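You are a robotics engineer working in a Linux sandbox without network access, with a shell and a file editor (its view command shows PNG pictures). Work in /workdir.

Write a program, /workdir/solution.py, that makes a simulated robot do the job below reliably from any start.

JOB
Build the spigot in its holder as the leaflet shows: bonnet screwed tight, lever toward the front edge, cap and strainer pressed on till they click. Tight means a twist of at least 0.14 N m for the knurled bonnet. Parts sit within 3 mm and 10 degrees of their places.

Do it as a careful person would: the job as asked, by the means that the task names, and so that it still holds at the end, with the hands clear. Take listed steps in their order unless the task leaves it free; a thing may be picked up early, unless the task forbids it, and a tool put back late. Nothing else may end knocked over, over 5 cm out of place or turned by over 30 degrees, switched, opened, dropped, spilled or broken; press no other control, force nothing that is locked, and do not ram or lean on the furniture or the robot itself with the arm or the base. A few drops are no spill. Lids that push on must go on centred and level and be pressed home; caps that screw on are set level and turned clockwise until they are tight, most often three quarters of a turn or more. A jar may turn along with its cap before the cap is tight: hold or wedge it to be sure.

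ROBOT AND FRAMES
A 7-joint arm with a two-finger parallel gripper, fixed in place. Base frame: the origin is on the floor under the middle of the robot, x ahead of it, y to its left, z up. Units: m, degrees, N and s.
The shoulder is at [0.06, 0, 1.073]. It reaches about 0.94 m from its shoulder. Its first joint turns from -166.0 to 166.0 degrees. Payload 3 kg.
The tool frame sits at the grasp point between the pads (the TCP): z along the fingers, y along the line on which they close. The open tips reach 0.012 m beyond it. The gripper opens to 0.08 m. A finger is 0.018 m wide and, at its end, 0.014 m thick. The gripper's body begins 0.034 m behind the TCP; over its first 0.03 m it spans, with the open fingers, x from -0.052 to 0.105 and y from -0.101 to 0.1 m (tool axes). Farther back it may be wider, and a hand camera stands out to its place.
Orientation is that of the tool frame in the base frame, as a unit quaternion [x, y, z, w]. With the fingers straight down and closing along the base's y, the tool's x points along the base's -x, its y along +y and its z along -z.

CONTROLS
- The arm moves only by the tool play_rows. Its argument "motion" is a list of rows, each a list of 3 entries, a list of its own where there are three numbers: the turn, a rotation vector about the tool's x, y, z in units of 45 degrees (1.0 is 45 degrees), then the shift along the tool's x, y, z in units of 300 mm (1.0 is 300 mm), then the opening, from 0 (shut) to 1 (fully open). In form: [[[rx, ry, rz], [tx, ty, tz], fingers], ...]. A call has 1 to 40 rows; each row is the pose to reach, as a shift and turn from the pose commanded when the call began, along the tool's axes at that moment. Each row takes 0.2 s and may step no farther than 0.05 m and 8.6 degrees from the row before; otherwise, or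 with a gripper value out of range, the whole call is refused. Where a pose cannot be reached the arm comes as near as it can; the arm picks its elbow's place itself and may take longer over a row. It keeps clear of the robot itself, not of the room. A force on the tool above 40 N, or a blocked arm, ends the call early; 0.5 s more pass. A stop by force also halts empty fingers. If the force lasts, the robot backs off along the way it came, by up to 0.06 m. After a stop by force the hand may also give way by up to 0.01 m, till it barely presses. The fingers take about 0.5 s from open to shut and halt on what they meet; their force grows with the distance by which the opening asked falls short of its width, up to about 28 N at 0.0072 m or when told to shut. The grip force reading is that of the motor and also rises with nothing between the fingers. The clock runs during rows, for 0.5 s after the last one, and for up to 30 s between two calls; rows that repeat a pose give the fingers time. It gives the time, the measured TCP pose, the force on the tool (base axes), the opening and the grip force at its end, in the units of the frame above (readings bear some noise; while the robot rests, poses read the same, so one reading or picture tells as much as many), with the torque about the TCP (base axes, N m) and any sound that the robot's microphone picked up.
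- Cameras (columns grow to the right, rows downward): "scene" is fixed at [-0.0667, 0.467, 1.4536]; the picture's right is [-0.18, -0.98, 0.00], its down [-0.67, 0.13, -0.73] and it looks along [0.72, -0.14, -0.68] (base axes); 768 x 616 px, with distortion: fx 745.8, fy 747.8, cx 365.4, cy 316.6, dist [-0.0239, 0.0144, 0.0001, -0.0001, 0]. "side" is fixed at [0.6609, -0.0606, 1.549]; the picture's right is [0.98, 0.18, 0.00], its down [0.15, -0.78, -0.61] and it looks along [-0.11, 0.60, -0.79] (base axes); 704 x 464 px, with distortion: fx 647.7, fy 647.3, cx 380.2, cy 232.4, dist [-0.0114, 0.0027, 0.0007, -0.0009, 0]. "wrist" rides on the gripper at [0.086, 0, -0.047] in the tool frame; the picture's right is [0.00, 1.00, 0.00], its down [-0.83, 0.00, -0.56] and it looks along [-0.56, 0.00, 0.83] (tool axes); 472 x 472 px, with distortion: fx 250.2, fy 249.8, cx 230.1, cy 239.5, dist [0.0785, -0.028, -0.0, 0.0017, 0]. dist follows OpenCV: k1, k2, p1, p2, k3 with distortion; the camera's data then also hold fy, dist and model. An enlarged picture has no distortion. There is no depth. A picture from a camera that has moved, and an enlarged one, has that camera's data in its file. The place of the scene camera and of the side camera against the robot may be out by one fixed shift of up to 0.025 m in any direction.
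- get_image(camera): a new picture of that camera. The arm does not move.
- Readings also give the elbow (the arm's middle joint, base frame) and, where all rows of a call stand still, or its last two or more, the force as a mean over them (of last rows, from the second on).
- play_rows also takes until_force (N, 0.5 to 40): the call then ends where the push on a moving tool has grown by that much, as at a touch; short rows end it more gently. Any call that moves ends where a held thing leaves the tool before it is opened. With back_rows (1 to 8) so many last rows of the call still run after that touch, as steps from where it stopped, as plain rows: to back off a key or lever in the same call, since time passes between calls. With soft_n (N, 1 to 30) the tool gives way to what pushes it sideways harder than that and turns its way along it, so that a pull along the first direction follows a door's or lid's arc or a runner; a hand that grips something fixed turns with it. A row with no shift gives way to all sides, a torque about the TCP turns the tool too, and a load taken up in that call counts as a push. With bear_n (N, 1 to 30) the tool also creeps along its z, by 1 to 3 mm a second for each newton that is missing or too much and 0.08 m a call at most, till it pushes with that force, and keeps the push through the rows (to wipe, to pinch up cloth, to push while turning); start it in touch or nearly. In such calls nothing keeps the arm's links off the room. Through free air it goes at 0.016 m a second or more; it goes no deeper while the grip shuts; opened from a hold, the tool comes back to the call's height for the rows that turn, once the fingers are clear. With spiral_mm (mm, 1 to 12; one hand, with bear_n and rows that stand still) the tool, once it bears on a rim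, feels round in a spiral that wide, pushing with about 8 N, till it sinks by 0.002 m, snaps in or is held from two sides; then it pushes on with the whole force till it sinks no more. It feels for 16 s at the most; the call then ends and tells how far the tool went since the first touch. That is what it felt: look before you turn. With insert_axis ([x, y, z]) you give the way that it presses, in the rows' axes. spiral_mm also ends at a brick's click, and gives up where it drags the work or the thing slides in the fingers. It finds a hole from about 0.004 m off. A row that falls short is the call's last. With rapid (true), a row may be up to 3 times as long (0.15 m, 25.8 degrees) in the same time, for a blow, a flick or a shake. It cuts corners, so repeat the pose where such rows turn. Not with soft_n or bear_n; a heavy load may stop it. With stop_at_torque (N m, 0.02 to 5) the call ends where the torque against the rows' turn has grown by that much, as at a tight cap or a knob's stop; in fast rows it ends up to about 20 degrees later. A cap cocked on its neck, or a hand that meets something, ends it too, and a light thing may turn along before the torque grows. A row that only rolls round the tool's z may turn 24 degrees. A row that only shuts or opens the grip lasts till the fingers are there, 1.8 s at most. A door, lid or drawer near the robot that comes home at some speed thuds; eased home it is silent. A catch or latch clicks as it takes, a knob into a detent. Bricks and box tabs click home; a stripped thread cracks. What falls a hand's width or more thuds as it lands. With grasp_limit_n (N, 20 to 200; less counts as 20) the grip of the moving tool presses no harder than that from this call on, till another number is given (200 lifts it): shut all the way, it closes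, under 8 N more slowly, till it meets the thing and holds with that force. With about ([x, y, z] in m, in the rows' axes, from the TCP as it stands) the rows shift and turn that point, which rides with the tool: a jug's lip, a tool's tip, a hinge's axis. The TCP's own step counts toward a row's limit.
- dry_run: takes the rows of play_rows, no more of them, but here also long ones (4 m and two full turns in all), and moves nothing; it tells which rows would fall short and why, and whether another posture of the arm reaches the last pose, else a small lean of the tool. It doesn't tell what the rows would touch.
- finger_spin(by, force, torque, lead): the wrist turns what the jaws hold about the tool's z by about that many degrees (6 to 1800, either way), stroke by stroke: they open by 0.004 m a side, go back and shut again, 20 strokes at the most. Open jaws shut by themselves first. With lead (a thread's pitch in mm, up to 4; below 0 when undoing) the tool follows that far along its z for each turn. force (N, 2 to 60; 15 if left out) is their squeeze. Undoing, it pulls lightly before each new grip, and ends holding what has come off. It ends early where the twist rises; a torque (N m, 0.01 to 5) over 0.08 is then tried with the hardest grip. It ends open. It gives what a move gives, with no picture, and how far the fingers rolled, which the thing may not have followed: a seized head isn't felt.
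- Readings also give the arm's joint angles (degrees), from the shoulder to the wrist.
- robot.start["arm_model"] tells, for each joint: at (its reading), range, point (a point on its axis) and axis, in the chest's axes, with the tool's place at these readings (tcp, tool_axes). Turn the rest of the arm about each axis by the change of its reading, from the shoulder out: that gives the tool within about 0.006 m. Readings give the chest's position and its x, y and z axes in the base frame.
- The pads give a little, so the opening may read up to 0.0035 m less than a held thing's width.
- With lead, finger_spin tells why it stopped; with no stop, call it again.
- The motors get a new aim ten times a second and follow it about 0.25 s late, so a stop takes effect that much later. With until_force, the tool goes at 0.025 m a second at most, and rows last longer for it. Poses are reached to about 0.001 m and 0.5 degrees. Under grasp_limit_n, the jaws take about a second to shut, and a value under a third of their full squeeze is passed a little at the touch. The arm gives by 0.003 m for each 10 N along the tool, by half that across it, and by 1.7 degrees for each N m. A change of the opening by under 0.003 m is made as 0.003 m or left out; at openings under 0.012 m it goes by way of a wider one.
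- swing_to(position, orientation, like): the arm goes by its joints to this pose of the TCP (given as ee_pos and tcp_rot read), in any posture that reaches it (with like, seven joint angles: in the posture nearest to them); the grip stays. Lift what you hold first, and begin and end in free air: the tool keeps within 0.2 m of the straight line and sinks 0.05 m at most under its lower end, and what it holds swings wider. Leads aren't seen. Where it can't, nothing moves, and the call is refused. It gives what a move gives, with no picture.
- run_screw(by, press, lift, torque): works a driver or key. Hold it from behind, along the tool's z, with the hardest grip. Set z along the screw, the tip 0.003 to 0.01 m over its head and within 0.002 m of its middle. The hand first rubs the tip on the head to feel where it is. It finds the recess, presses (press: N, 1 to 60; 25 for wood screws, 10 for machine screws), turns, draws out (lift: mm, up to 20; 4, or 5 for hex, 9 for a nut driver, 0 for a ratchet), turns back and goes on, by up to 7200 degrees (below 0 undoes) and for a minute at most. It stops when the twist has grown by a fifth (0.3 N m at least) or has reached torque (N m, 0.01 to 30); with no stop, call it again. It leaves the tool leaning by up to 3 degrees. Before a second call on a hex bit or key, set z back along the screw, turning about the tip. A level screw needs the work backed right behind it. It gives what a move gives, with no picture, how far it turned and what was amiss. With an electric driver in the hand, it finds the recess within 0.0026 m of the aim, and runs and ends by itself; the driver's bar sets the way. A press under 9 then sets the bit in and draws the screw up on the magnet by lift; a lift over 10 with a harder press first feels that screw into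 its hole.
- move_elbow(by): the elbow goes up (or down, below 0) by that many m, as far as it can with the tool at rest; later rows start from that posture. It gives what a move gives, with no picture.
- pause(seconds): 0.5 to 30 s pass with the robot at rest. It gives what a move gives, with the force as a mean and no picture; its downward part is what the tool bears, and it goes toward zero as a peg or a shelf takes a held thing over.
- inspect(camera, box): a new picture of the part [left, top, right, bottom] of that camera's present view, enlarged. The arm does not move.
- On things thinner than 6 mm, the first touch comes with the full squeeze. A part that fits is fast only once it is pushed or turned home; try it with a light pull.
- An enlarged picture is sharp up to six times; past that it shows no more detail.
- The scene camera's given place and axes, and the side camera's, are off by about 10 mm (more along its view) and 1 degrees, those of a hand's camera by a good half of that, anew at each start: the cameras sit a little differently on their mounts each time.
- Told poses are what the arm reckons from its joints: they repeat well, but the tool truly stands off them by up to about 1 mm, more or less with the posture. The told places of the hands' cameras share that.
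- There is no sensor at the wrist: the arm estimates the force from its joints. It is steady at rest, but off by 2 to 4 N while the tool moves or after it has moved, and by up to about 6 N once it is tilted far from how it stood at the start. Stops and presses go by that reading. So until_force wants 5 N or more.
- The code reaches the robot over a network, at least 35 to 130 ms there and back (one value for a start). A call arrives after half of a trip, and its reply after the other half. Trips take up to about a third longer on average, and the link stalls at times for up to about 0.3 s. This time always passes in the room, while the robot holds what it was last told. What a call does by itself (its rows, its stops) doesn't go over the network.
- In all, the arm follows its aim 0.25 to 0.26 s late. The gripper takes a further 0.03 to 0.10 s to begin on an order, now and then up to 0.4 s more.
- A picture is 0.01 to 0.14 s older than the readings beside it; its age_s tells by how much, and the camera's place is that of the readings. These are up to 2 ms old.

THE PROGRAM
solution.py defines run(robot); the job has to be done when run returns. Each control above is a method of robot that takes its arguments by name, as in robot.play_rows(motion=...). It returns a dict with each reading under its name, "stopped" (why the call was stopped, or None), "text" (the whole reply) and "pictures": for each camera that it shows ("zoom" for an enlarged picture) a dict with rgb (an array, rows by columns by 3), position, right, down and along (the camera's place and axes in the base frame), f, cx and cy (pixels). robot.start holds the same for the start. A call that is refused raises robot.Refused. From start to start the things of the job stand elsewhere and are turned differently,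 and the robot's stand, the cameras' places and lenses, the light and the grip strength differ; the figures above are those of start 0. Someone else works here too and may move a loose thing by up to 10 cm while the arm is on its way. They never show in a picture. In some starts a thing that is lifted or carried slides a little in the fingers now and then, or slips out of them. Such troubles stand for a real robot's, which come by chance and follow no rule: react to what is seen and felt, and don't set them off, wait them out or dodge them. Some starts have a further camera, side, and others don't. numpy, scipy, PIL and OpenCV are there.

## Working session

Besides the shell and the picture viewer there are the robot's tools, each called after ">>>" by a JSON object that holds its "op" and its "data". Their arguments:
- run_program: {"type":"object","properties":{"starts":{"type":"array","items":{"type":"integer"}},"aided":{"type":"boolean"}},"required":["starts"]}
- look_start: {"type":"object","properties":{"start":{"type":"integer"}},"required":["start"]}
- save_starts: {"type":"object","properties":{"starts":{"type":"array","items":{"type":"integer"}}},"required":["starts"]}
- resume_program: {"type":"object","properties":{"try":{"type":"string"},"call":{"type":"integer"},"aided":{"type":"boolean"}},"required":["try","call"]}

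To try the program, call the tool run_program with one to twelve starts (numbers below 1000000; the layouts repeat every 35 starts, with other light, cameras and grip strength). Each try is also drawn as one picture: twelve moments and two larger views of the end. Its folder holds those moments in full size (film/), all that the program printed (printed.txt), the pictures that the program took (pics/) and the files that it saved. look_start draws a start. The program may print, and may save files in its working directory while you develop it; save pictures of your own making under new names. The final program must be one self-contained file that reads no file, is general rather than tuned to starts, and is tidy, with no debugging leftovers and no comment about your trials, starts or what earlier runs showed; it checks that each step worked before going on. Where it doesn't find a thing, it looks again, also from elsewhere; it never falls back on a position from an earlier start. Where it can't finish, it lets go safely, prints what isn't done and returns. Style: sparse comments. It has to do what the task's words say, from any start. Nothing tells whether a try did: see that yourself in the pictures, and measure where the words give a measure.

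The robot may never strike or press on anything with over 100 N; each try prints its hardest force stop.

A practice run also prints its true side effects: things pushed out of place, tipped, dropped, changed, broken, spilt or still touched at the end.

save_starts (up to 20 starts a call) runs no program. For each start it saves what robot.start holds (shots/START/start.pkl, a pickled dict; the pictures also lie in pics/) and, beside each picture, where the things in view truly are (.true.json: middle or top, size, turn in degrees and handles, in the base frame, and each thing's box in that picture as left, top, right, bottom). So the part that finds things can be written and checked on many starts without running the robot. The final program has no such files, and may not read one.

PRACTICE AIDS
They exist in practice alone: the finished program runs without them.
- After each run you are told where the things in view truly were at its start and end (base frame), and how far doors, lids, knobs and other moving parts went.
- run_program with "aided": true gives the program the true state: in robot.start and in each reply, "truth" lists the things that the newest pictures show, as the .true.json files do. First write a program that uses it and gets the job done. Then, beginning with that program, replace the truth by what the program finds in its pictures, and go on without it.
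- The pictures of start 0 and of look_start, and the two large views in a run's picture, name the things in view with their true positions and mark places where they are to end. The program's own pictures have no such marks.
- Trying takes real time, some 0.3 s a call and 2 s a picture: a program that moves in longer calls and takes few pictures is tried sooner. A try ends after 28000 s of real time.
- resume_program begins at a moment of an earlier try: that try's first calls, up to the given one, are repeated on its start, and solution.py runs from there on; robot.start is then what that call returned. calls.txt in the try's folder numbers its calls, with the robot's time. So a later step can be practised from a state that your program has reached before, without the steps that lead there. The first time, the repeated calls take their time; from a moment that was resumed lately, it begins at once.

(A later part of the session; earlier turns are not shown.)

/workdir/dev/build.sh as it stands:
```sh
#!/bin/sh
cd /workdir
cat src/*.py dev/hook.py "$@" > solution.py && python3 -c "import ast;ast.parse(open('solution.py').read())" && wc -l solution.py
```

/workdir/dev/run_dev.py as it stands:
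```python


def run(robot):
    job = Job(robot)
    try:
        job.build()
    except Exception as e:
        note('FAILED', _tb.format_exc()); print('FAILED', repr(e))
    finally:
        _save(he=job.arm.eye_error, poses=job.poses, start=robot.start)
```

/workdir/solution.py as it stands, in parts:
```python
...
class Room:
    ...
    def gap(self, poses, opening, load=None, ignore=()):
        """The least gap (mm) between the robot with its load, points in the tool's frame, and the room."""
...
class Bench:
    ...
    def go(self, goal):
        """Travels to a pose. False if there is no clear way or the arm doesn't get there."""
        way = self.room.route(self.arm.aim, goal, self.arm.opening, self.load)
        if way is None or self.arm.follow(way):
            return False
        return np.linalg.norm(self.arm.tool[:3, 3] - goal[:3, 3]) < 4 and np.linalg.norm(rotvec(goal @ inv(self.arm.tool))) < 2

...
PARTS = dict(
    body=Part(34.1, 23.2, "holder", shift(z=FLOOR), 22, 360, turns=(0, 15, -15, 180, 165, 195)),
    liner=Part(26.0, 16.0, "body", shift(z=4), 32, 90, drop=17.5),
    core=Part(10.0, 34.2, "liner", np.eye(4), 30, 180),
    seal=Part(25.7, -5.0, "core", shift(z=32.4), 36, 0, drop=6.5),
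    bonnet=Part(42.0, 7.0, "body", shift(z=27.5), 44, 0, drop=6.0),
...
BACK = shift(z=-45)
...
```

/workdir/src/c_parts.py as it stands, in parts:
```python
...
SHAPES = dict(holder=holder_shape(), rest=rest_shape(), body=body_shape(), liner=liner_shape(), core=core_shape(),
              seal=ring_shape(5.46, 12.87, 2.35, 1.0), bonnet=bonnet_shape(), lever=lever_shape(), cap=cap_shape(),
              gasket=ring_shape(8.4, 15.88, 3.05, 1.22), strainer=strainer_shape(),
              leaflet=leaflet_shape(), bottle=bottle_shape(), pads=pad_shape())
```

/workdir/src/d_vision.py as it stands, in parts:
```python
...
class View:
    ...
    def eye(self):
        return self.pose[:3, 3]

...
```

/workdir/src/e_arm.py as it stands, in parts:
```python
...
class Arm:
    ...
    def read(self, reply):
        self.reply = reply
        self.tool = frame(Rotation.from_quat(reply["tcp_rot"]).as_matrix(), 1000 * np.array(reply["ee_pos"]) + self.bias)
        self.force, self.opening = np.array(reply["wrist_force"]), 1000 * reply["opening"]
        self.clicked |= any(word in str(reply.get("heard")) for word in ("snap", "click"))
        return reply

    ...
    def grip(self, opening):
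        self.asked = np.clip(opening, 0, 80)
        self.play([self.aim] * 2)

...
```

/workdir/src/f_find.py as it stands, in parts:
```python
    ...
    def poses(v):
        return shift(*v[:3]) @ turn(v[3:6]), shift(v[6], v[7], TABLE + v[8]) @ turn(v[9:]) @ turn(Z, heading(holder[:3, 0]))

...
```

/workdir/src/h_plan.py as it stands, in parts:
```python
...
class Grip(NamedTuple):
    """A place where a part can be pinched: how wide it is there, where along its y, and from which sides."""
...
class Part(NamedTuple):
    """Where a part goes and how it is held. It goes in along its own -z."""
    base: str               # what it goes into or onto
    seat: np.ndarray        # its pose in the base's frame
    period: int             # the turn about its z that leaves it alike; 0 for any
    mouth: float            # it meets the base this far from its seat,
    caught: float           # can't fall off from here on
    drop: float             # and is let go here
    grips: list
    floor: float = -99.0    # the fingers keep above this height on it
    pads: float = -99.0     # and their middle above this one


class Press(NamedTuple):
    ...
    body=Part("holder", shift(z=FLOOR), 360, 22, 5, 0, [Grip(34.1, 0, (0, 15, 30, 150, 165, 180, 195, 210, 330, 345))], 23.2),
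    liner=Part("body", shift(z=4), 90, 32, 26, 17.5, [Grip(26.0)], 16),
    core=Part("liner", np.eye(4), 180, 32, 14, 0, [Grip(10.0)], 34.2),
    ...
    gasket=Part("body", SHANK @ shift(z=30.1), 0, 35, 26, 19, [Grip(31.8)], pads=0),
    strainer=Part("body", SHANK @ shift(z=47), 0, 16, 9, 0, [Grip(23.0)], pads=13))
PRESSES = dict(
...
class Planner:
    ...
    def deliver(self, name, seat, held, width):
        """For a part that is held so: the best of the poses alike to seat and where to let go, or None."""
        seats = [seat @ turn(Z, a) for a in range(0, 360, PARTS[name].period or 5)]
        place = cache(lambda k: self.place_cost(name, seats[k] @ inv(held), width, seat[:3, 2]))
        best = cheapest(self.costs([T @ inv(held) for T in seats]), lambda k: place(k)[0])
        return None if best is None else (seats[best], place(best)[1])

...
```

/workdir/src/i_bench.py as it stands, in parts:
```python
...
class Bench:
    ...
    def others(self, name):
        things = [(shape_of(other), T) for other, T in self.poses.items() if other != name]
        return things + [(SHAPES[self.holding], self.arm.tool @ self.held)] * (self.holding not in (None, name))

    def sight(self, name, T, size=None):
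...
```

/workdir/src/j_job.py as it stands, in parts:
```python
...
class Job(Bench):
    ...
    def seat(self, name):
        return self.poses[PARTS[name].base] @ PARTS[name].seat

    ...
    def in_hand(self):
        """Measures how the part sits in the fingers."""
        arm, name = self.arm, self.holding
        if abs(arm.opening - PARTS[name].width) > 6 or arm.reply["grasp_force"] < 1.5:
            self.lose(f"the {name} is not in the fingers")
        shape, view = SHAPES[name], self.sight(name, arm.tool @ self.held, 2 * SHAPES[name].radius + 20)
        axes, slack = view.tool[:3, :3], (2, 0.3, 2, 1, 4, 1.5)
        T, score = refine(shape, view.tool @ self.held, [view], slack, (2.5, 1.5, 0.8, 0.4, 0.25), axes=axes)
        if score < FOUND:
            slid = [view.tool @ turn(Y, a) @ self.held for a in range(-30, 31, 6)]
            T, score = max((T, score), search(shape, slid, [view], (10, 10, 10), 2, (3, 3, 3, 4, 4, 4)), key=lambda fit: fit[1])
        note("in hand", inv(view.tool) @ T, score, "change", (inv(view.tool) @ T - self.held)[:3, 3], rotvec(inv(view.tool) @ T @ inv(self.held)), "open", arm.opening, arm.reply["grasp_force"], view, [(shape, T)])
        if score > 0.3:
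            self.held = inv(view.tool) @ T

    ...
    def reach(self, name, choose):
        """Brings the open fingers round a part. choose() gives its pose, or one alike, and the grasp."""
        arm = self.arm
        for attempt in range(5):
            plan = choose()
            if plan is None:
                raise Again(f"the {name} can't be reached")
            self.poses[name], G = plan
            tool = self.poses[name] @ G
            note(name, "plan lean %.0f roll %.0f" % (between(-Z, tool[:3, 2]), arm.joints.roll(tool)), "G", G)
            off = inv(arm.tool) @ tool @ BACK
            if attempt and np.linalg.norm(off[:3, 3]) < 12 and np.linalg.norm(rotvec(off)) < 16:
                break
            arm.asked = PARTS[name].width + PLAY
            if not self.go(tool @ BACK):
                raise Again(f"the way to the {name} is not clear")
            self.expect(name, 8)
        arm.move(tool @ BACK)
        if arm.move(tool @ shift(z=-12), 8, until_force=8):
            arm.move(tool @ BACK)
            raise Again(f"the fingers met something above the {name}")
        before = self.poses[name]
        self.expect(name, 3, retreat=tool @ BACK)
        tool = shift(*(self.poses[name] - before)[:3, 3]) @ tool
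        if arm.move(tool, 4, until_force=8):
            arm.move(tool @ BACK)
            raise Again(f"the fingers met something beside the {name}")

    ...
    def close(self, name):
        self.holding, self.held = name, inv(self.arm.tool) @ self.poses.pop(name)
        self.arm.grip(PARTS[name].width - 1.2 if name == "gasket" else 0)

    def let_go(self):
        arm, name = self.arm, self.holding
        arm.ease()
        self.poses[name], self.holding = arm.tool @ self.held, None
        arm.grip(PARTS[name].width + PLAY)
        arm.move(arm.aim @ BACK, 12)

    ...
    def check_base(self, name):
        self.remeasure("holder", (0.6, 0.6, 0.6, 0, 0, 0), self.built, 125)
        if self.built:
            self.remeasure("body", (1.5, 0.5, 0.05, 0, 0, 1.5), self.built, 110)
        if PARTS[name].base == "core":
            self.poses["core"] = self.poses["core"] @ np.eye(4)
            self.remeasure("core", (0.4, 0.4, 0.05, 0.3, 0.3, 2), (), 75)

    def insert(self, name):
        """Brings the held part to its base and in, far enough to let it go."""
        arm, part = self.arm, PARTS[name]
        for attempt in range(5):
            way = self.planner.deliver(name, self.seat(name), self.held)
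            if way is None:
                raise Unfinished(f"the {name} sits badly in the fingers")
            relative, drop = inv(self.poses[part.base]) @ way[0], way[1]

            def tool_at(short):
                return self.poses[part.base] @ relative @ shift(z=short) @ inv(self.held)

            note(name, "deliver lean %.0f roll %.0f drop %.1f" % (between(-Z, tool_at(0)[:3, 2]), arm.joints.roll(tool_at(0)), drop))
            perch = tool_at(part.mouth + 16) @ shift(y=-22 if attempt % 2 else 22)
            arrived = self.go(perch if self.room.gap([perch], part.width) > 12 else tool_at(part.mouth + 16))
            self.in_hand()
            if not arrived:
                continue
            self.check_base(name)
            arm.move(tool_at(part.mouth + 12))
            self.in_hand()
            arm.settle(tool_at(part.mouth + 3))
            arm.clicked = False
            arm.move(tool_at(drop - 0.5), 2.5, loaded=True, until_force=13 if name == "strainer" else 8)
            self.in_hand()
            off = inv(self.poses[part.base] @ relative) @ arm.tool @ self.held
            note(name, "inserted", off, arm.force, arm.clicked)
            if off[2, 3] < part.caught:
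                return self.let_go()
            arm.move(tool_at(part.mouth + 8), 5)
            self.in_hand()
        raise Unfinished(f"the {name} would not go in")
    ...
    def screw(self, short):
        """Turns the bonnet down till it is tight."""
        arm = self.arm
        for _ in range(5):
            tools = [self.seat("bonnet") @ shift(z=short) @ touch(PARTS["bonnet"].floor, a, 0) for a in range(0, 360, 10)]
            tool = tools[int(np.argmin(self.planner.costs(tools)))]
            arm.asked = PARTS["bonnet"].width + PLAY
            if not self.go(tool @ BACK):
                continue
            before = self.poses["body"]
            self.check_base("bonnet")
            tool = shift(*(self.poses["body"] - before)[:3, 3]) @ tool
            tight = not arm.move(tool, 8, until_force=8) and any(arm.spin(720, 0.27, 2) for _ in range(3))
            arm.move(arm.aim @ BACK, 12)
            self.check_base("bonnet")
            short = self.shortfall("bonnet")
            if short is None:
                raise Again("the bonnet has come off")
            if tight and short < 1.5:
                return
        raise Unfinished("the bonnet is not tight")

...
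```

View /workdir/start0/pics/000_side.png

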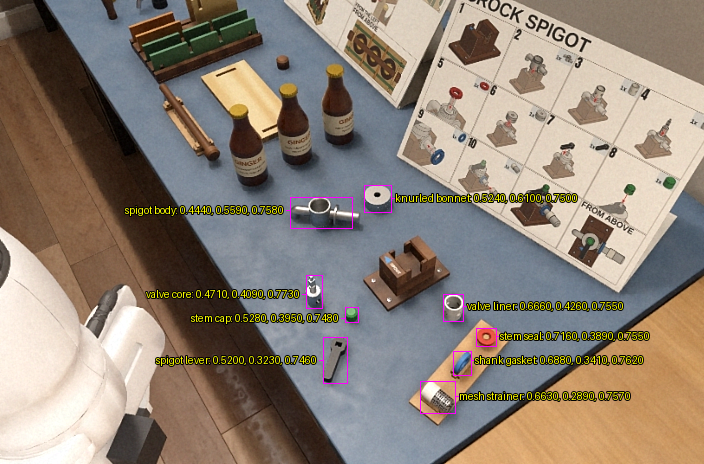

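```bash
cd /workdir; python3 - <<'E'
p='src/j_job.py'; s=open(p).read()
s=s.replace("if abs(arm.opening - PARTS[name].width) > 6 or","if abs(arm.opening - self.width) > 6 or")
s=s.replace('''            self.poses[name], G = plan
''','''            self.poses[name], G, self.width = plan
''')
s=s.replace("arm.asked = PARTS[name].width + PLAY\n            if not self.go(tool @ BACK):\n                raise","arm.asked = self.width + PLAY\n            if not self.go(tool @ BACK):\n                raise")
s=s.replace('self.arm.grip(PARTS[name].width - 1.2 if','self.arm.grip(self.width - 1.2 if')
s=s.replace('arm.grip(PARTS[name].width + PLAY)','arm.grip(self.width + PLAY)')
s=s.replace('''            self.poses["core"] = self.poses["core"] @ np.eye(4)\n''','')
s=s.replace("self.planner.deliver(name, self.seat(name), self.held)","self.planner.deliver(name, self.seat(name), self.held, self.width)")
s=s.replace("self.room.gap([perch], part.width)","self.room.gap([perch], self.width)")
s=s.replace('arm.asked = PARTS["bonnet"].width + PLAY','arm.asked = PARTS["bonnet"].grips[0].width + PLAY')
open(p,'w').write(s)
E
grep -n "\.width" src/j_job.py; dev/build.sh dev/run_dev.py
```

```text
35:        if abs(arm.opening - self.width) > 6 or arm.reply["grasp_force"] < 1.5:
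59:            self.poses[name], G, self.width = plan
65:            arm.asked = self.width + PLAY
89:        self.arm.grip(self.width - 1.2 if name == "gasket" else 0)
95:        arm.grip(self.width + PLAY)
130:            way = self.planner.deliver(name, self.seat(name), self.held, self.width)
140:            arrived = self.go(perch if self.room.gap([perch], self.width) > 12 else tool_at(part.mouth + 16))
210:            arm.asked = PARTS["bonnet"].grips[0].width + PLAY
1654 solution.py
```

>>> {"op": "run_program", "data": {"starts": [0,1]}}

```text
start 0: the program ran to its end; ended at 10 s after 5 calls; force stops 0; side effects: none; picture: runs/031_start0/film.png
truly, at the start (base frame, m): spigot body middle [0.444, 0.559, 0.758], turned 1.0 degrees; valve liner middle [0.666, 0.426, 0.755], turned 46.0 degrees; valve core middle [0.471, 0.409, 0.773], turned 50.0 degrees; stem seal middle [0.716, 0.389, 0.755], turned -30.0 degrees; spigot lever middle [0.52, 0.323, 0.746], turned -6.0 degrees; shank gasket middle [0.688, 0.341, 0.762], turned -120.0 degrees; knurled bonnet middle [0.524, 0.61, 0.75], turned -38.0 degrees; stem cap middle [0.528, 0.395, 0.748], turned -14.0 degrees; mesh strainer middle [0.663, 0.289, 0.757], turned 136.0 degrees
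truly, at the end (base frame, m): spigot body middle [0.444, 0.559, 0.758], turned 1.0 degrees; valve liner middle [0.666, 0.426, 0.755], turned 46.0 degrees; valve core middle [0.471, 0.409, 0.773], turned 50.0 degrees; stem seal middle [0.716, 0.389, 0.755], turned -30.0 degrees; spigot lever middle [0.52, 0.323, 0.746], turned -6.0 degrees; shank gasket middle [0.688, 0.341, 0.762], turned -120.0 degrees; knurled bonnet middle [0.524, 0.61, 0.75], turned -38.0 degrees; stem cap middle [0.528, 0.395, 0.748], turned -14.0 degrees; mesh strainer middle [0.663, 0.289, 0.757], turned 136.0 degrees; gift bottle middle [0.31, 0.631, 0.812], turned -70.0 degrees; gift bottle middle [0.37, 0.691, 0.812], turned -45.0 degrees; parts rest middle [0.688, 0.34, 0.748], turned -30.0 degrees; gift bottle middle [0.43, 0.751, 0.812], turned -20.0 degrees
FAILED KeyError(None)

start 1: the program ran to its end; ended at 10 s after 5 calls; force stops 0; side effects: none; picture: runs/031_start1/film.png
truly, at the start (base frame, m): spigot body middle [0.653, 0.496, 0.758], turned -120.0 degrees; valve liner middle [0.29, 0.452, 0.755], turned 67.0 degrees; valve core middle [0.29, 0.674, 0.773], turned 54.0 degrees; stem seal middle [0.566, 0.662, 0.755], turned -12.0 degrees; spigot lever middle [0.382, 0.438, 0.746], turned -75.0 degrees; shank gasket middle [0.555, 0.608, 0.762], turned -102.0 degrees; knurled bonnet middle [0.326, 0.524, 0.75], turned -165.0 degrees; stem cap middle [0.506, 0.473, 0.748], turned 111.0 degrees; mesh strainer middle [0.548, 0.551, 0.757], turned 155.0 degrees
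truly, at the end (base frame, m): spigot body middle [0.653, 0.496, 0.758], turned -120.0 degrees; valve liner middle [0.29, 0.452, 0.755], turned 67.0 degrees; valve core middle [0.29, 0.674, 0.773], turned 54.0 degrees; stem seal middle [0.566, 0.662, 0.755], turned -12.0 degrees; spigot lever middle [0.382, 0.438, 0.746], turned -75.0 degrees; shank gasket middle [0.555, 0.608, 0.762], turned -102.0 degrees; knurled bonnet middle [0.326, 0.524, 0.75], turned -165.0 degrees; stem cap middle [0.506, 0.473, 0.748], turned 111.0 degrees; mesh strainer middle [0.548, 0.551, 0.757], turned 155.0 degrees; gift bottle middle [0.123, 0.465, 0.812], turned -25.0 degrees; gift bottle middle [0.123, 0.55, 0.812], turned 0.0 degrees; gift bottle middle [0.123, 0.635, 0.812], turned 25.0 degrees; carrying handle middle [-0.045, 0.426, 0.761], turned 90.0 degrees; handle rest middle [-0.045, 0.425, 0.749], turned 0.0 degrees; carrier base middle [-0.045, 0.545, 0.746], turned 0.0 degrees
FAILED KeyError(None)
```

```bash
cd /workdir; ls runs/031_start0; python3 - <<'E'
p='src/i_bench.py'; s=open(p).read()
s=s.replace('''        return things + [(SHAPES[self.holding], self.arm.tool @ self.held)] * (self.holding not in (None, name))
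''','''        if self.holding not in (None, name):
            things.append((SHAPES[self.holding], self.arm.tool @ self.held))
        return things
''')
open(p,'w').write(s)
E
dev/build.sh dev/run_dev.py
```

```text
calls.txt
film
film.png
log.pkl
notes.txt
pics
printed.txt
solution.py
1656 solution.py
```

>>> {"op": "run_program", "data": {"starts": [0]}}

```text
start 0: the program ran to its end; ended at 128 s after 116 calls; force stops 0; side effects: spigot liner is still touched; picture: runs/032_start0/film.png
truly, at the start (base frame, m): spigot body middle [0.444, 0.559, 0.758], turned 1.0 degrees; valve liner middle [0.666, 0.426, 0.755], turned 46.0 degrees; valve core middle [0.471, 0.409, 0.773], turned 50.0 degrees; stem seal middle [0.716, 0.389, 0.755], turned -30.0 degrees; spigot lever middle [0.52, 0.323, 0.746], turned -6.0 degrees; shank gasket middle [0.688, 0.341, 0.762], turned -120.0 degrees; knurled bonnet middle [0.524, 0.61, 0.75], turned -38.0 degrees; stem cap middle [0.528, 0.395, 0.748], turned -14.0 degrees; mesh strainer middle [0.663, 0.289, 0.757], turned 136.0 degrees
truly, at the end (base frame, m): spigot body middle [0.593, 0.474, 0.792], turned -43.0 degrees; valve liner middle [0.592, 0.474, 0.833], turned 137.0 degrees; valve core middle [0.471, 0.409, 0.773], turned 50.0 degrees; stem seal middle [0.716, 0.389, 0.755], turned -30.0 degrees; spigot lever middle [0.52, 0.323, 0.746], turned -6.0 degrees; shank gasket middle [0.688, 0.341, 0.762], turned -120.0 degrees; knurled bonnet middle [0.524, 0.61, 0.75], turned -38.0 degrees; stem cap middle [0.528, 0.395, 0.748], turned -14.0 degrees; mesh strainer middle [0.663, 0.289, 0.757], turned 136.0 degrees; parts rest middle [0.688, 0.34, 0.748], turned -30.0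 degrees; spigot leaflet middle [0.768, 0.691, 0.873], turned -31.0 degrees; gift bottle middle [0.37, 0.691, 0.812], turned -45.0 degrees; gift bottle middle [0.43, 0.751, 0.812], turned -20.0 degrees; gift bottle middle [0.31, 0.631, 0.812], turned -70.0 degrees
FAILED Unfinished('the liner would not go in')
```

```bash
cd /workdir; cat runs/032_start0/notes.txt | cut -c1-260
```

```text
c5 holder [592.8 474.7 746.9 | z 0.002 -0.012 1.000 yaw 135.4] 0.85
c7 calibration 1 2 [-3.10 2.83 6.09 | -0.1 0.6 0.1] [592.8 473.3 739.9 | z -0.000 -0.001 1.000 yaw -44.9] 0.25
c10 rest [687.2 339.2 739.9 | z 0.000 0.000 1.000 yaw 149.8] 0.71
c11 seal on rest [-0.12 56.25 14.81 | -1.0 0.3 0.0] 0.84
c12 gasket on rest [-0.2 -0.5 21.0 | z 1.000 -0.014 -0.006 yaw 179.6] 0.56
c13 strainer on rest [-24.2 -57.1 17.1 | z 1.000 0.001 0.011 yaw 0.1] 0.56
c14 spot [85.0 20.0 0.0 | z -0.000 0.000 1.000 yaw 44.9] liner 0.66 #9
c15 spot [-45.0 -135.0 0.0 | z -0.000 0.000 1.000 yaw 44.9] core 0.77 #10
c16 spot [10.0 -100.0 0.0 | z -0.000 0.000 1.000 yaw 44.9] cap 0.89 #11
c17 spot [45.0 -140.0 0.1 | z -0.000 0.000 1.000 yaw 44.9] lever 0.88 #12
c18 spot [-140.0 -5.0 -0.1 | z -0.000 0.000 1.000 yaw 44.9] None 0.45 #13
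c19 spot [-120.0 35.0 -0.1 | z -0.000 0.000 1.000 yaw 44.9] bonnet 0.78 #14
c20 spot [-165.0 -25.0 -0.1 | z -0.000 0.000 1.000 yaw 44.9] None 0.45 #15
c21 spot [-110.0 -5.0 -0.0 | z -0.000 0.000 1.000 yaw 44.9] None 0.45 #16
c22 spot [-195.0 -40.0 -0.1 | z -0.000 0.000 1.000 yaw 44.9] None 0.45 #17
c25 spot [-150.0 -30.0 -0.0 | z -0.000 0.000 1.000 yaw 44.9] body 0.68 #19
c27 calibration 2 2 [-3.31 2.90 6.06 | -0.0 0.7 0.0] [593.4 473.0 739.6 | z -0.000 -0.000 1.000 yaw -44.9] 0.29
c29 calibration 3 2 [-3.35 2.99 6.03 | 0.0 0.6 -0.1] [593.4 473.3 740.0 | z 0.001 -0.000 1.000 yaw -44.8] 0.58
c31 calibration 4 2 [-3.34 2.97 6.01 | 0.0 0.6 -0.1] [593.4 473.3 740.0 | z 0.001 -0.001 1.000 yaw -44.7] 0.58
c31 body plan lean 1 roll -95 G [0.0 -0.0 35.2 | z -0.000 0.000 -1.000 yaw -30.0]
c33 body lies [443.21 558.26 740.22 | -0.4 -0.0 1.8] 0.73 change [-0.15 0.16 0.61 | 0.4 0.1 1.3] #23
c33 body plan lean 0 roll -96 G [0.0 -0.0 35.2 | z -0.000 0.000 -1.000 yaw -30.0]
c36 body lies [443.54 558.41 740.21 | -0.3 0.0 1.7] 0.73 change [0.34 0.14 -0.01 | 0.1 0.0 -0.1] #24
c40 in hand [-0.2 -0.2 35.8 | z 0.005 -0.000 -1.000 yaw -29.7] 0.79 change [-0.0, -0.6, -0.1] [-0.1, -0.1, 0.2] open 33.60 27.90 #25
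c40 body deliver lean 0 roll -64 drop 0.0
c42 in hand [-0.2 -0.3 35.8 | z 0.005 0.002 -1.000 yaw -29.6] 0.78 change [-0.0, -0.1, -0.0] [0.2, 0.0, 0.1] open 33.60 27.90 #26
c43    again holder [0.07 0.08 -0.05 | 0.0 0.0 0.0] 0.69 #27
c45 in hand [-0.2 -0.2 35.8 | z 0.005 0.001 -1.000 yaw -29.7] 0.78 change [0.0, 0.1, -0.0] [-0.1, 0.0, -0.0] open 33.60 28.30 #28
c47    stopped: stopped in row 12: the force on the tool changed by as much as was asked; the commanded pose now lies on the row's line, as far along as the tool got [1.6, -1.3, -0.9]
c48 in hand [-0.1 -0.2 35.7 | z -0.001 0.002 -1.000 yaw -29.7] 0.78 change [0.2, -0.0, -0.1] [0.1, 0.4, 0.0] open 33.60 27.70 #29
c48 body inserted [0.64 0.16 0.65 | -0.1 -0.1 0.3] [1.6, -1.3, -0.9] False
c51    again holder [0.12 0.03 0.02 | 0.0 0.0 0.0] 0.76 #30
c52 body on base [0.19 0.24 0.07 | 0.1 0.2 0.2] 0.83 #31
c52 DONE body
c52 liner plan lean 0 roll 21 G [-0.0 0.0 28.0 | z 0.000 -0.000 -1.000 yaw 120.0]
c54 liner lies [666.0 426.0 740.1 | z -0.000 -0.003 1.000 yaw 136.5] 0.86 change [0.4 -0.3 1.1 | z -0.002 0.000 1.000 yaw 62.7] #32
c54 liner plan lean 0 roll 19 G [0.0 0.0 28.0 | z -0.000 -0.000 -1.000 yaw 60.0]
c57 liner lies [666.0 425.8 740.3 | z 0.003 -0.002 1.000 yaw 136.6] 0.79 change [-0.17 0.14 0.17 | 0.1 -0.1 0.1] #33
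c61 in hand [0.3 -0.2 27.6 | z -0.005 0.000 -1.000 yaw 60.3] 0.74 change [-0.1, -0.1, -0.8] [0.1, 0.2, 0.3] open 25.20 28.50 #34
c61 liner deliver lean 1 roll -64 drop 17.5
c63 in hand [0.3 -0.2 27.6 | z -0.006 0.001 -1.000 yaw 60.2] 0.74 change [-0.0, -0.0, 0.0] [0.0, 0.0, -0.1] open 25.20 28.30 #35
c64    again holder [-0.17 -0.04 0.07 | 0.0 0.0 0.0] 0.85 #36
c65    again body [-0.09 0.00 0.01 | 0.0 -0.0 0.0] 0.76 #37
c67 in hand [0.3 -0.2 27.6 | z -0.008 -0.000 -1.000 yaw 60.2] 0.76 change [0.0, 0.0, -0.0] [-0.0, 0.1, 0.0] open 25.20 27.90 #38
c69    stopped: stopped in row 7: the force on the tool changed by as much as was asked; the commanded pose now lies on the row's line, as far along as the tool got [1.6, -1.6, 0.6]
c70 in hand [0.3 -0.1 27.6 | z -0.006 -0.001 -1.000 yaw 60.2] 0.71 change [0.0, 0.0, -0.0] [-0.1, -0.1, -0.1] open 25.20 27.70 #39
c70 liner inserted [-0.75 0.09 27.23 | -0.1 0.1 0.4] [1.6, -1.6, 0.6] False
c72 in hand [0.3 -0.1 27.6 | z -0.007 -0.000 -1.000 yaw 60.2] 0.73 change [-0.0, -0.0, 0.0] [0.1, 0.1, 0.0] open 25.20 27.70 #40
c72 liner deliver lean 1 roll -64 drop 17.5
c74 in hand [0.3 -0.1 27.6 | z -0.006 -0.000 -1.000 yaw 60.2] 0.71 change [-0.0, -0.0, 0.0] [0.0, -0.1, -0.0] open 25.20 28.20 #41
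c75    again holder [0.23 -0.37 0.12 | 0.0 0.0 0.0] 0.82 #42
c76    again body [-0.51 0.21 0.02 | -0.0 -0.0 0.2] 0.74 #43
c78 in hand [0.3 -0.1 27.6 | z -0.006 -0.000 -1.000 yaw 60.2] 0.72 change [0.0, -0.0, -0.0] [0.0, 0.0, 0.1] open 25.20 28.00 #44
c80    stopped: stopped in row 6: the force on the tool changed by as much as was asked; the commanded pose now lies on the row's line, as far along as the tool got [1.3, -0.7, -1.6]
c81 in hand [0.3 -0.1 27.6 | z -0.006 -0.001 -1.000 yaw 60.3] 0.69 change [0.0, 0.0, -0.0] [-0.0, -0.0, 0.0] open 25.20 28.50 #45
c81 liner inserted [-0.76 0.37 27.07 | -0.1 0.1 0.1] [1.3, -0.7, -1.6] False
c83 in hand [0.3 -0.1 27.6 | z -0.006 -0.000 -1.001 yaw 60.3] 0.73 change [-0.0, -0.0, 0.0] [0.0, 0.0, 0.0] open 25.20 28.20 #46
c83 liner deliver lean 1 roll -64 drop 17.5
c85 in hand [0.2 -0.2 27.6 | z -0.005 -0.000 -1.001 yaw 60.2] 0.74 change [-0.0, -0.0, 0.0] [-0.0, -0.0, -0.0] open 25.20 28.00 #47
c86    again holder [-0.22 0.32 -0.33 | 0.0 0.0 0.0] 0.88 #48
c87    again body [-0.24 -0.87 0.00 | 0.0 0.0 0.2] 0.75 #49
c89 in hand [0.3 -0.1 27.6 | z -0.008 -0.001 -1.001 yaw 60.3] 0.74 change [0.0, 0.0, -0.0] [-0.1, 0.2, 0.0] open 25.20 27.90 #50
c91    stopped: stopped in row 7: the force on the tool changed by as much as was asked; the commanded pose now lies on the row's line, as far along as the tool got [0.4, -2.9, 1.0]
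c92 in hand [0.3 -0.1 27.6 | z -0.006 -0.002 -1.001 yaw 60.2] 0.71 change [0.0, 0.0, -0.0] [-0.0, -0.1, -0.1] open 25.20 28.00 #51
c92 liner inserted [-0.43 0.24 27.64 | -0.1 0.0 -0.0] [0.4, -2.9, 1.0] False
c94 in hand [0.3 -0.1 27.6 | z -0.008 -0.001 -1.001 yaw 60.2] 0.76 change [0.0, -0.0, 0.0] [0.1, 0.1, 0.1] open 25.20 27.90 #52
c94 liner deliver lean 1 roll -65 drop 17.5
c96 in hand [0.2 -0.1 27.6 | z -0.006 -0.001 -1.001 yaw 60.2] 0.72 change [-0.0, 0.0, 0.0] [-0.0, -0.1, -0.0] open 25.20 28.10 #53
c97    again holder [0.23 -0.01 0.11 | 0.0 0.0 0.0] 0.79 #54
c98    again body [-0.28 -0.12 0.00 | 0.0 -0.0 0.1] 0.76 #55
c100 in hand [0.3 -0.1 27.6 | z -0.006 -0.001 -1.001 yaw 60.3] 0.73 change [0.0, 0.0, -0.0] [-0.0, -0.0, 0.1] open 25.20 27.40 #56
c102    stopped: stopped in row 7: the force on the tool changed by as much as was asked; the commanded pose now lies on the row's line, as far along as the tool got [0.9, -3.1, 0.7]
c103 in hand [0.3 -0.1 27.6 | z -0.006 -0.001 -1.001 yaw 60.2] 0.70 change [0.0, 0.0, -0.0] [-0.0, -0.0, -0.1] open 25.20 27.90 #57
c103 liner inserted [-0.65 -0.20 27.45 | -0.1 0.0 0.3] [0.9, -3.1, 0.7] False
c105 in hand [0.3 -0.1 27.6 | z -0.011 -0.000 -1.001 yaw 60.2] 0.77 change [0.0, -0.0, -0.0] [0.1, 0.3, 0.1] open 25.20 27.70 #58
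c105 liner deliver lean 1 roll -65 drop 17.5
c107 in hand [0.2 -0.1 27.7 | z -0.006 -0.000 -1.001 yaw 60.3] 0.75 change [-0.1, 0.0, 0.0] [-0.0, -0.3, 0.0] open 25.20 28.40 #59
c108    again holder [-0.17 0.02 -0.02 | 0.0 0.0 0.0] 0.88 #60
c109    again body [-0.44 0.13 0.00 | -0.0 0.0 1.0] 0.75 #61
c111 in hand [0.2 -0.1 27.7 | z -0.008 -0.001 -1.001 yaw 60.3] 0.73 change [0.0, 0.0, -0.0] [-0.0, 0.1, 0.0] open 25.20 28.10 #62
c113    stopped: stopped in row 7: the force on the tool changed by as much as was asked; the commanded pose now lies on the row's line, as far along as the tool got [-0.8, -1.2, 0.3]
c114 in hand [0.3 -0.1 27.6 | z -0.009 -0.002 -1.001 yaw 60.2] 0.71 change [0.1, 0.0, -0.0] [-0.0, 0.0, -0.0] open 25.20 27.90 #63
c114 liner inserted [-0.32 0.58 27.36 | 0.0 0.0 0.3] [-0.8, -1.2, 0.3] False
c116 in hand [0.3 -0.1 27.7 | z -0.009 -0.000 -1.001 yaw 60.2] 0.75 change [-0.0, -0.0, 0.0] [0.1, 0.0, -0.0] open 25.20 27.50 #64
c116 FAILED Traceback (most recent call last):
  File "solution.py", line 1652, in run
    job.build()
    ~~~~~~~~~^^
  File "solution.py", line 1584, in build
    self.fit(name)
    ~~~~~~~~^^^^^^
  File "solution.py", line 1557, in fit
    self.insert(name)
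    ~~~~~~~~~~~^^^^^^
  File "solution.py", line 1474, in insert
    raise Unfinished(f"the {name} would not go in")
<run_path>.Unfinished: the liner would not go in
```

```bash
cd /workdir; cat dev/run_phys.py; grep -l liner runs/0[12]*/notes.txt runs/0[12]*/printed.txt | tail -20
```

```text
class Phys(Bench):
    def sight(self, name, T, size=None):
        shape = SHAPES[name]
        view = self.arm.look(apply(T, shape.middle), size or min(2 * shape.radius + 14, 110))
        view.screens = [(finger_shape(self.arm.opening), view.tool, 0.3)]
        view.screens += [(self.room.shapes[n], P, -0.1) for n, P in self.poses.items() if n != name and np.linalg.norm(P[:3, 3] - T[:3, 3]) < 130]
        return view

    def best_turn(self, name, T, views, slack):
        period = PARTS[name].period
        if name in ('liner', 'core'):
            T = max((T @ turn(Z, a) for a in range(0, period, 6)), key=lambda P: support(SHAPES[name], P, views))
        return refine(SHAPES[name], T, views, slack, (0.5, 0.25))

    def pick(self, name, G=None, to=0):
        arm, part, shape = self.arm, PARTS[name], SHAPES[name]
        goal = self.poses[part.base] @ part.seat @ shift(z=part.drop)
        T, G = self.planner.plan(name, goal) if G is None else (self.poses[name], G)
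        self.poses[name] = T
        arm.asked = part.width + 12
        note('go', self.go(T @ G @ BACK), 'G', G)
        view = self.sight(name, T)
        slack = (5, 5, 1, 4, 4, 4) if name in ('seal', 'gasket', 'strainer') else (5, 5, 0.2, 0, 0, 5 if part.period else 0)
        T, score = search(shape, [T], [view], (6, 6, 0), 1.5, slack)
        T, score = self.best_turn(name, T, [view], slack)
        note(name, 'lies', T, score, 'vs truth', inv(self.poses[name]) @ T)
        self.poses[name] = T
        arm.move(T @ G @ shift(z=-15)); note('down', arm.move(T @ G, 5, until_force=10), arm.force)
        arm.settle(T @ G)
        v2 = self.sight(name, T)
        T2, score = refine(shape, T, [view, v2], (1, 1, 1, 2, 2, 2 if part.period else 0), axes=T[:3, :3])
        note('second look', inv(T) @ T2, score, 'tool off', inv(T @ G) @ arm.tool)
        self.poses[name] = T = T2
        held = inv(arm.tool) @ T
        arm.grip(to)
        note('grip', arm.opening, arm.reply['grasp_force'], arm.force, 'expected', held)
        del self.poses[name]
        self.held = held
        self.in_hand(name)
        arm.move(shift(z=25) @ arm.aim, 10)
        self.load = apply(self.held, shape.skin(3))
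        self.in_hand(name)

    def in_hand(self, name):
        shape, arm = SHAPES[name], self.arm
        view = self.sight(name, arm.tool @ self.held)
        T0 = view.tool @ self.held
        T, score = refine(shape, T0, [view], (2, 2, 2, 4, 4, 4 if PARTS[name].period else 0), (2.5, 1.5, 0.8, 0.4, 0.25), axes=T0[:3, :3])
        old, self.held = self.held, inv(view.tool) @ T
        note('in hand', self.held, score, 'change (tool axes)', self.held[:3, 3] - old[:3, 3], rotvec(self.held @ inv(old)), 'open', arm.opening)

    def place(self, name, over=0.0, force=10, release=True):
        arm, part, shape = self.arm, PARTS[name], SHAPES[name]
        base = self.poses[part.base]
        goal = self.planner.deliver(name, base @ part.seat @ shift(z=part.drop), self.held)
        seat = inv(base) @ goal
        above = shift(z=part.depth - part.drop + 6)
        note('go', self.go(goal @ above @ inv(self.held)))
        self.load = None
        self.in_hand(name)
        self.poses[name] = arm.tool @ self.held
        view = self.sight(part.base, base)
        B, score = refine(SHAPES[part.base], base, [view], (0.7, 0.7, 0.3, 0, 0, 0))
        note('base', inv(base) @ B, score)
        goal = B @ seat
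        arm.settle(goal @ shift(z=part.depth - part.drop + 3) @ inv(self.held))
        note('before', inv(goal) @ arm.tool @ self.held, arm.force)
        stopped = arm.move(goal @ shift(z=-over) @ inv(self.held), 2.5, until_force=force)
        note('after', inv(goal) @ arm.tool @ self.held, arm.force, stopped, [l for l in arm.reply['text'].split('\n') if not l.startswith(('time','ee_pos','tcp_rot','wrist_f','mean f','moment','opening','grasp_f','joint','elbow','chest'))])
        self.in_hand(name)
        self.poses[name] = arm.tool @ self.held
        if release: self.release(name)

    def release(self, name):
        arm, part, shape = self.arm, PARTS[name], SHAPES[name]
        arm.grip(part.width + 8)
        note('released', arm.force, [l for l in arm.reply['text'].split('\n') if not l.startswith(('time','ee_pos','tcp_rot','wrist_f','mean f','moment','opening','grasp_f','joint','elbow','chest'))])
        arm.move(arm.aim @ BACK, 12)
        T = self.poses[name] @ shift(z=-part.drop)
        view = self.sight(name, T)
        T, score = refine(shape, T, [view], (0.5, 0.5, 4, 1, 1, 3 if part.period else 0), (3, 1.5, 0.8, 0.4, 0.25), axes=T[:3, :3])
        note(name, 'in holder', inv(self.poses['holder']) @ T, score)
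        show_truth(arm, name)
        self.poses[name] = T

    def dump(self, tag):
        _pk.dump(dict(poses=self.poses, he=self.arm.eye_error, level=self.room.level, held=getattr(self, 'held', None), asked=self.arm.asked), open(f'state_{tag}.pkl', 'wb'))
        note('STATE', tag, 'time', self.arm.reply['time_s'])

    def restore(self, path):
        d = _pk.load(open(path, 'rb'))
        self.poses.update(d['poses']); self.arm.eye_error = d['he']; self.room.level = d['level']; self.held = d['held']; self.arm.asked = d['asked']

    def probe(self, goal, depths, **kw):
        arm = self.arm
        for d in depths:
            st = arm.play([goal @ shift(z=d) @ inv(self.held)] * 2, **kw)
            note('probe', float(d), inv(goal) @ arm.tool @ self.held, arm.force, arm.reply['moment'], st, [l for l in arm.reply['text'].split('\n') if not l.startswith(('time','ee_pos','tcp_rot','wrist_f','mean f','moment','opening','grasp_f','joint','elbow','chest'))])
            arm.aim = goal @ shift(z=d) @ inv(self.held) if not st else arm.aim
            if st: break

    def approach(self, name, goal=None):
        arm, part, shape = self.arm, PARTS[name], SHAPES[name]
        base = self.poses[part.base]
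        if goal is None: goal = self.planner.deliver(name, base @ part.seat @ shift(z=part.drop), self.held)
        seat = inv(base) @ goal
        above = shift(z=part.depth - part.drop + 6)
        note('go', self.go(goal @ above @ inv(self.held)))
        self.load = None
        self.in_hand(name)
        self.poses[name] = arm.tool @ self.held
        view = self.sight(part.base, base, 120)
        B, score = refine(SHAPES[part.base], base, [view], (0.7, 0.7, 0.3, 0, 0, 2))
        note('base', inv(base) @ B, score)
        self.poses[part.base] = B
        goal = B @ seat
        arm.settle(goal @ shift(z=part.depth - part.drop + 3) @ inv(self.held))
        note('before', inv(goal) @ arm.tool @ self.held, arm.force)
        return goal

    def press(self, top, depths, name, axis=Z):
        arm = self.arm
        for d in depths:
            st = arm.play([shift(*d * axis) @ top] * 2); arm.aim = shift(*d * axis) @ top
            note('press', d, arm.tool[:3, 3] - top[:3, 3], arm.force, st, [l for l in arm.reply['text'].split('\n') if not l.startswith(('time','ee_pos','tcp_rot','wrist_f','mean f','moment','opening','grasp_f','joint','elbow','chest'))],
                 [(t['name'], t['centre'], t['tilt']) for t in arm.reply.get('truth') or [] if t['name'].split()[1] in name])
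            if st: break
runs/010_start0/printed.txt
runs/012_start0/printed.txt
runs/013_start0/printed.txt
runs/014_start0/printed.txt
runs/015_start0/printed.txt
runs/016_start0/printed.txt
runs/017_start0/printed.txt
runs/018_start0/printed.txt
runs/019_start0/printed.txt
runs/021_start0/printed.txtgrep: runs/0[12]*/notes.txt: No such file or directory
```

```bash
cd /workdir; for r in 010 012 013; do echo == $r; grep -n "" runs/${r}_start0/printed.txt | cut -c1-230 | grep -iE "liner|probe|press|before|after" | head -40; done
```

```text
== 010
14:  18 p11 before [0.35 0.09 24.85 | 0.33 -0.13 0.29] [0.1, -3.1, -2.0]
15:  20 p11 after [0.37 0.73 0.15 | 0.22 -0.16 0.13] [-0.4, -4.5, 3.6] None []
22:  26 p14 liner lies [666.44 425.90 739.79 | z 0.000 0.000 1.000 yaw 46.1] 0.88 vs truth [0.24 -0.39 0.24 | 0.00 0.00 0.14]
31:  38 p19 before [-0.41 -0.07 23.06 | -0.03 0.13 -0.10] [2.3, -3.1, 0.3]
32:  39 p19 after [-0.27 -0.63 15.75 | -0.03 0.13 -0.10] [1.7, -3.5, 1.8] stopped in row 7: the force on the tool changed by as much as was asked; the commanded pose now lies on the row's line, as far along as the tool got []
35:  42 p21 liner in holder [0.86 0.73 52.36 | z -0.008 0.005 1.000 yaw -179.4] 0.21
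36:  42 p21    truth valve liner [0.595, 0.474, 0.821] 135.00 0 [0.806, 0.836]
37:  42 p21 STATE liner time 53.00
== 012
2:  27 p2 liner lies [666.15 425.79 739.69 | z 0.000 0.000 1.000 yaw 46.1] 0.87 vs truth [-0.05 -0.25 0.14 | 0.00 0.00 0.11]
11:  40 p7 before [-0.69 0.21 22.92 | 0.16 0.24 -0.02] [1.9, -2.9, 0.8]
12:  40 p7 probe 20.00 [-0.69 0.50 20.32 | 0.16 0.24 -0.02] [2.2, -2.4, 0.9] [0.18, 0.14, 0.18] None []
13:  41 p7 probe 19.00 [-0.41 0.50 19.22 | 0.16 0.24 -0.02] [2.3, -2.7, 0.7] [0.23, 0.14, 0.16] None []
14:  42 p7 probe 18.00 [-0.48 0.57 17.92 | 0.16 0.24 -0.02] [2.2, -2.8, 0.5] [0.24, 0.17, 0.21] None []
15:  42 p7 probe 17.00 [-0.55 0.50 17.52 | 0.16 0.24 -0.02] [2.3, -2.8, 1.5] [0.21, 0.14, 0.24] None []
16:  44 p7 probe 16.00 [-0.55 0.50 17.52 | 0.16 0.24 -0.02] [2.1, -3.0, 2.9] [0.19, 0.18, 0.26] None []
17:  44 p7 probe 15.00 [-0.48 0.43 17.42 | 0.16 0.24 -0.02] [1.7, -3.2, 4.4] [0.17, 0.16, 0.26] None []
18:  45 p7 probe 14.00 [-0.40 0.09 16.52 | 0.06 0.12 -0.02] [2.0, -3.3, 4.5] [0.31, 0.07, 0.3] None []
19:  46 p7 probe 13.00 [-0.48 -0.12 15.62 | 0.06 0.12 -0.02] [1.4, -2.9, 4.9] [0.21, 0.06, 0.21] None []
20:  47 p7 probe 12.00 [-0.55 -0.06 15.62 | 0.16 0.24 -0.02] [0.5, -3.7, 6.3] [0.22, 0.04, 0.2] None []
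21:  48 p7 probe 11.00 [-0.55 -0.06 15.52 | 0.16 0.24 -0.02] [0.0, -4.2, 7.9] [0.2, 0.06, 0.2] None []
22:  49 p7 probe 10.00 [-0.55 -0.75 15.02 | 0.06 0.12 -0.02] [0.3, -4.0, 8.3] [0.25, 0.08, 0.18] None []
23:  50 p7 probe 9.00 [-0.41 -0.75 14.32 | 0.06 0.12 -0.02] [-0.6, -4.4, 9.4] [0.17, 0.12, 0.21] None []
24:  51 p7 probe 8.00 [-0.47 -0.75 13.82 | -0.05 0.10 -0.02] [0.2, -2.7, 9.3] [0.23, 0.1, 0.19] None []
25:  52 p7 probe 6.00 [-0.69 -0.75 13.62 | 0.06 0.12 -0.02] [-2.0, -5.4, 12.1] [0.13, 0.11, 0.16] None []
26:  53 p7 probe 4.00 [-0.60 -0.75 13.12 | -0.18 0.20 -0.02] [-0.1, -3.4, 14.0] [0.12, 0.06, 0.19] None []
27:  54 p7 probe 2.00 [-0.40 -0.96 11.61 | -0.05 0.10 -0.02] [-2.1, -3.5, 14.7] [0.04, 0.15, 0.23] None []
28:  55 p7 probe 0.00 [-0.25 -0.74 10.61 | -0.16 0.09 -0.02] [-3.3, -4.4, 17.6] [0.06, 0.11, 0.28] None []
31:  58 p9 liner in holder [0.90 0.97 46.91 | z -0.005 0.007 1.000 yaw -179.5] 0.17
32:  58 p9    truth valve liner [0.596, 0.474, 0.816] 135.00 1 [0.801, 0.831]
33:  58 p9 STATE liner time 68.00
== 013
2:   4 p2 liner lies [666.07 425.84 739.74 | z 0.000 0.000 1.000 yaw 46.2] 0.87 vs truth [-0.07 -0.16 0.19 | 0.00 0.00 0.18]
11:  16 p7 before [-0.66 -0.12 23.12 | 0.09 0.10 0.01] [2.1, -3.0, 0.6]
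13:  17 p7 probe 18.00 [-0.60 -0.12 18.01 | 0.21 0.11 0.01] [2.7, -2.1, 0.8] [0.12, 0.21, 0.16] None []
14:  18 p7 probe 16.00 [-0.52 -0.26 17.61 | 0.09 0.10 0.01] [2.0, -2.7, 3.7] [0.08, 0.15, 0.14] None []
15:  18 p7 probe 14.00 [-0.31 -0.47 17.11 | 0.09 0.10 0.01] [2.1, -2.6, 4.9] [0.1, 0.23, 0.12] None []
16:  19 p7 probe 12.00 [-0.24 -0.47 15.71 | 0.21 0.11 0.01] [0.8, -4.4, 6.9] [0.14, 0.34, 0.16] None []
17:  21 p7 probe 10.00 [-0.23 -0.60 15.71 | -0.02 0.08 0.01] [1.1, -3.2, 9.2] [0.16, 0.34, 0.18] None []
19:  22 p7 probe 10.00 [-0.50 -0.30 15.01 | -0.15 0.18 -0.23] [-0.9, -4.6, 9.2] [0.25, 0.4, 0.11] None []
21:  23 p7 probe 10.00 [-0.50 -0.24 14.01 | -0.15 -0.05 -0.19] [-0.3, -4.7, 6.9] [0.18, 0.22, 0.08] None []
23:  24 p7 probe 10.00 [-0.62 0.29 13.61 | -0.05 0.07 -0.28] [-2.0, -5.0, 7.2] [0.22, 0.14, 0.02] None []
25:  25 p7 probe 10.00 [-0.54 0.53 13.41 | 0.05 0.06 -0.43] [-1.3, -3.1, 5.6] [0.2, 0.22, -0.11] None []
27:  26 p7 probe 10.00 [-0.37 0.53 13.11 | 0.15 -0.07 -0.48] [-1.2, -2.8, 5.4] [0.07, 0.14, -0.03] None []
29:  27 p7 probe 10.00 [-0.48 0.52 12.51 | 0.14 0.03 -0.38] [-1.3, -2.0, 4.1] [0.02, 0.13, -0.02] None []
31:  28 p7 probe 10.00 [-0.46 0.50 12.31 | 0.11 -0.09 -0.48] [-1.3, -0.9, 2.5] [-0.07, 0.06, 0.01] None []
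32:  29 p7 probe 6.00 [-0.46 0.50 12.31 | 0.11 -0.09 -0.37] [-3.9, -3.1, 9.6] [-0.12, 0.13, 0.07] None []
33:  30 p7 probe 3.00 [-0.56 0.29 12.11 | 0.13 0.02 -0.22] [-5.5, -4.5, 14.5] [-0.12, 0.14, 0.17] None []
34:  31 p7 probe 0.00 [-0.51 0.03 9.91 | 0.01 0.03 -0.22] [-6.0, -4.5, 16.3] [-0.14, 0.01, 0.21] None []
37:  35 p9 liner in holder [0.55 0.03 46.37 | z -0.004 0.032 1.000 yaw -152.2] 0.15
38:  35 p9    truth valve liner [0.595, 0.474, 0.816] 163.00 1 [0.801, 0.832]
39:  35 p9 STATE liner time 66.00
```

```bash
cd /workdir; python3 - <<'E'
p='src/h_plan.py'; s=open(p).read()
s=s.replace('''    pads: float = -99.0     # and their middle above this one
''','''    pads: float = -99.0     # and their middle above this one
    force: float = 8.0      # the push with which it is put in
''')
s=s.replace('90, 32, 26, 17.5, [Grip(26.0)], 16),','90, 32, 28.8, 17.5, [Grip(26.0)], 16, force=13),')
s=s.replace('[Grip(23.0)], pads=13))','[Grip(23.0)], pads=13, force=13))')
open(p,'w').write(s)
p='src/j_job.py'; s=open(p).read()
s=s.replace('until_force=13 if name == "strainer" else 8','until_force=part.force')
open(p,'w').write(s)
E
dev/build.sh dev/run_dev.py
```

```text
1657 solution.py
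```

>>> {"op": "run_program", "data": {"starts": [0,1]}}

```text
start 0: the program ran to its end; ended at 156 s after 147 calls; force stops 0; side effects: spigot liner is still touched; picture: runs/033_start0/film.png
truly, at the start (base frame, m): spigot body middle [0.444, 0.559, 0.758], turned 1.0 degrees; valve liner middle [0.666, 0.426, 0.755], turned 46.0 degrees; valve core middle [0.471, 0.409, 0.773], turned 50.0 degrees; stem seal middle [0.716, 0.389, 0.755], turned -30.0 degrees; spigot lever middle [0.52, 0.323, 0.746], turned -6.0 degrees; shank gasket middle [0.688, 0.341, 0.762], turned -120.0 degrees; knurled bonnet middle [0.524, 0.61, 0.75], turned -38.0 degrees; stem cap middle [0.528, 0.395, 0.748], turned -14.0 degrees; mesh strainer middle [0.663, 0.289, 0.757], turned 136.0 degrees
truly, at the end (base frame, m): spigot body middle [0.593, 0.475, 0.792], turned -46.0 degrees; valve liner middle [0.451, 0.405, 1.04], turned -98.0 degrees; valve core middle [0.471, 0.409, 0.773], turned 50.0 degrees; stem seal middle [0.716, 0.389, 0.755], turned -30.0 degrees; spigot lever middle [0.52, 0.323, 0.746], turned -6.0 degrees; shank gasket middle [0.688, 0.341, 0.762], turned -120.0 degrees; knurled bonnet middle [0.524, 0.61, 0.75], turned -38.0 degrees; stem cap middle [0.528, 0.395, 0.748], turned -14.0 degrees; mesh strainer middle [0.663, 0.289, 0.757], turned 136.0 degrees; parts rest middle [0.688, 0.34, 0.748], turned -30.0 degrees; gift bottle middle [0.31, 0.631, 0.812], turned -70.0 degrees; gift bottle middle [0.37, 0.691, 0.812], turned -45.0 degrees
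FAILED Unfinished('the liner could not be fitted')

start 1: the program ran to its end; ended at 443 s after 322 calls; force stops 0; side effects: none; picture: runs/033_start1/film.png
truly, at the start (base frame, m): spigot body middle [0.653, 0.496, 0.758], turned -120.0 degrees; valve liner middle [0.29, 0.452, 0.755], turned 67.0 degrees; valve core middle [0.29, 0.674, 0.773], turned 54.0 degrees; stem seal middle [0.566, 0.662, 0.755], turned -12.0 degrees; spigot lever middle [0.382, 0.438, 0.746], turned -75.0 degrees; shank gasket middle [0.555, 0.608, 0.762], turned -102.0 degrees; knurled bonnet middle [0.326, 0.524, 0.75], turned -165.0 degrees; stem cap middle [0.506, 0.473, 0.748], turned 111.0 degrees; mesh strainer middle [0.548, 0.551, 0.757], turned 155.0 degrees
truly, at the end (base frame, m): spigot body middle [0.433, 0.555, 0.792], turned 0.0 degrees; valve liner middle [0.433, 0.555, 0.793], turned 1.0 degrees; valve core middle [0.433, 0.556, 0.811], turned -2.0 degrees; stem seal middle [0.433, 0.556, 0.811], turned 5.0 degrees; spigot lever middle [0.432, 0.535, 0.828], turned -2.0 degrees; shank gasket middle [0.493, 0.555, 0.794], turned 16.0 degrees; knurled bonnet middle [0.433, 0.555, 0.812], turned -128.0 degrees; stem cap middle [0.433, 0.556, 0.843], turned 103.0 degrees; mesh strainer middle [0.548, 0.552, 0.757], turned 155.0 degrees; gift bottle middle [0.123, 0.465, 0.812], turned -25.0 degrees; gift bottle middle [0.123, 0.55, 0.812], turned 0.0 degrees; gift bottle middle [0.123, 0.635, 0.812], turned 25.0 degrees
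FAILED Unfinished('the gasket could not be fitted')
```

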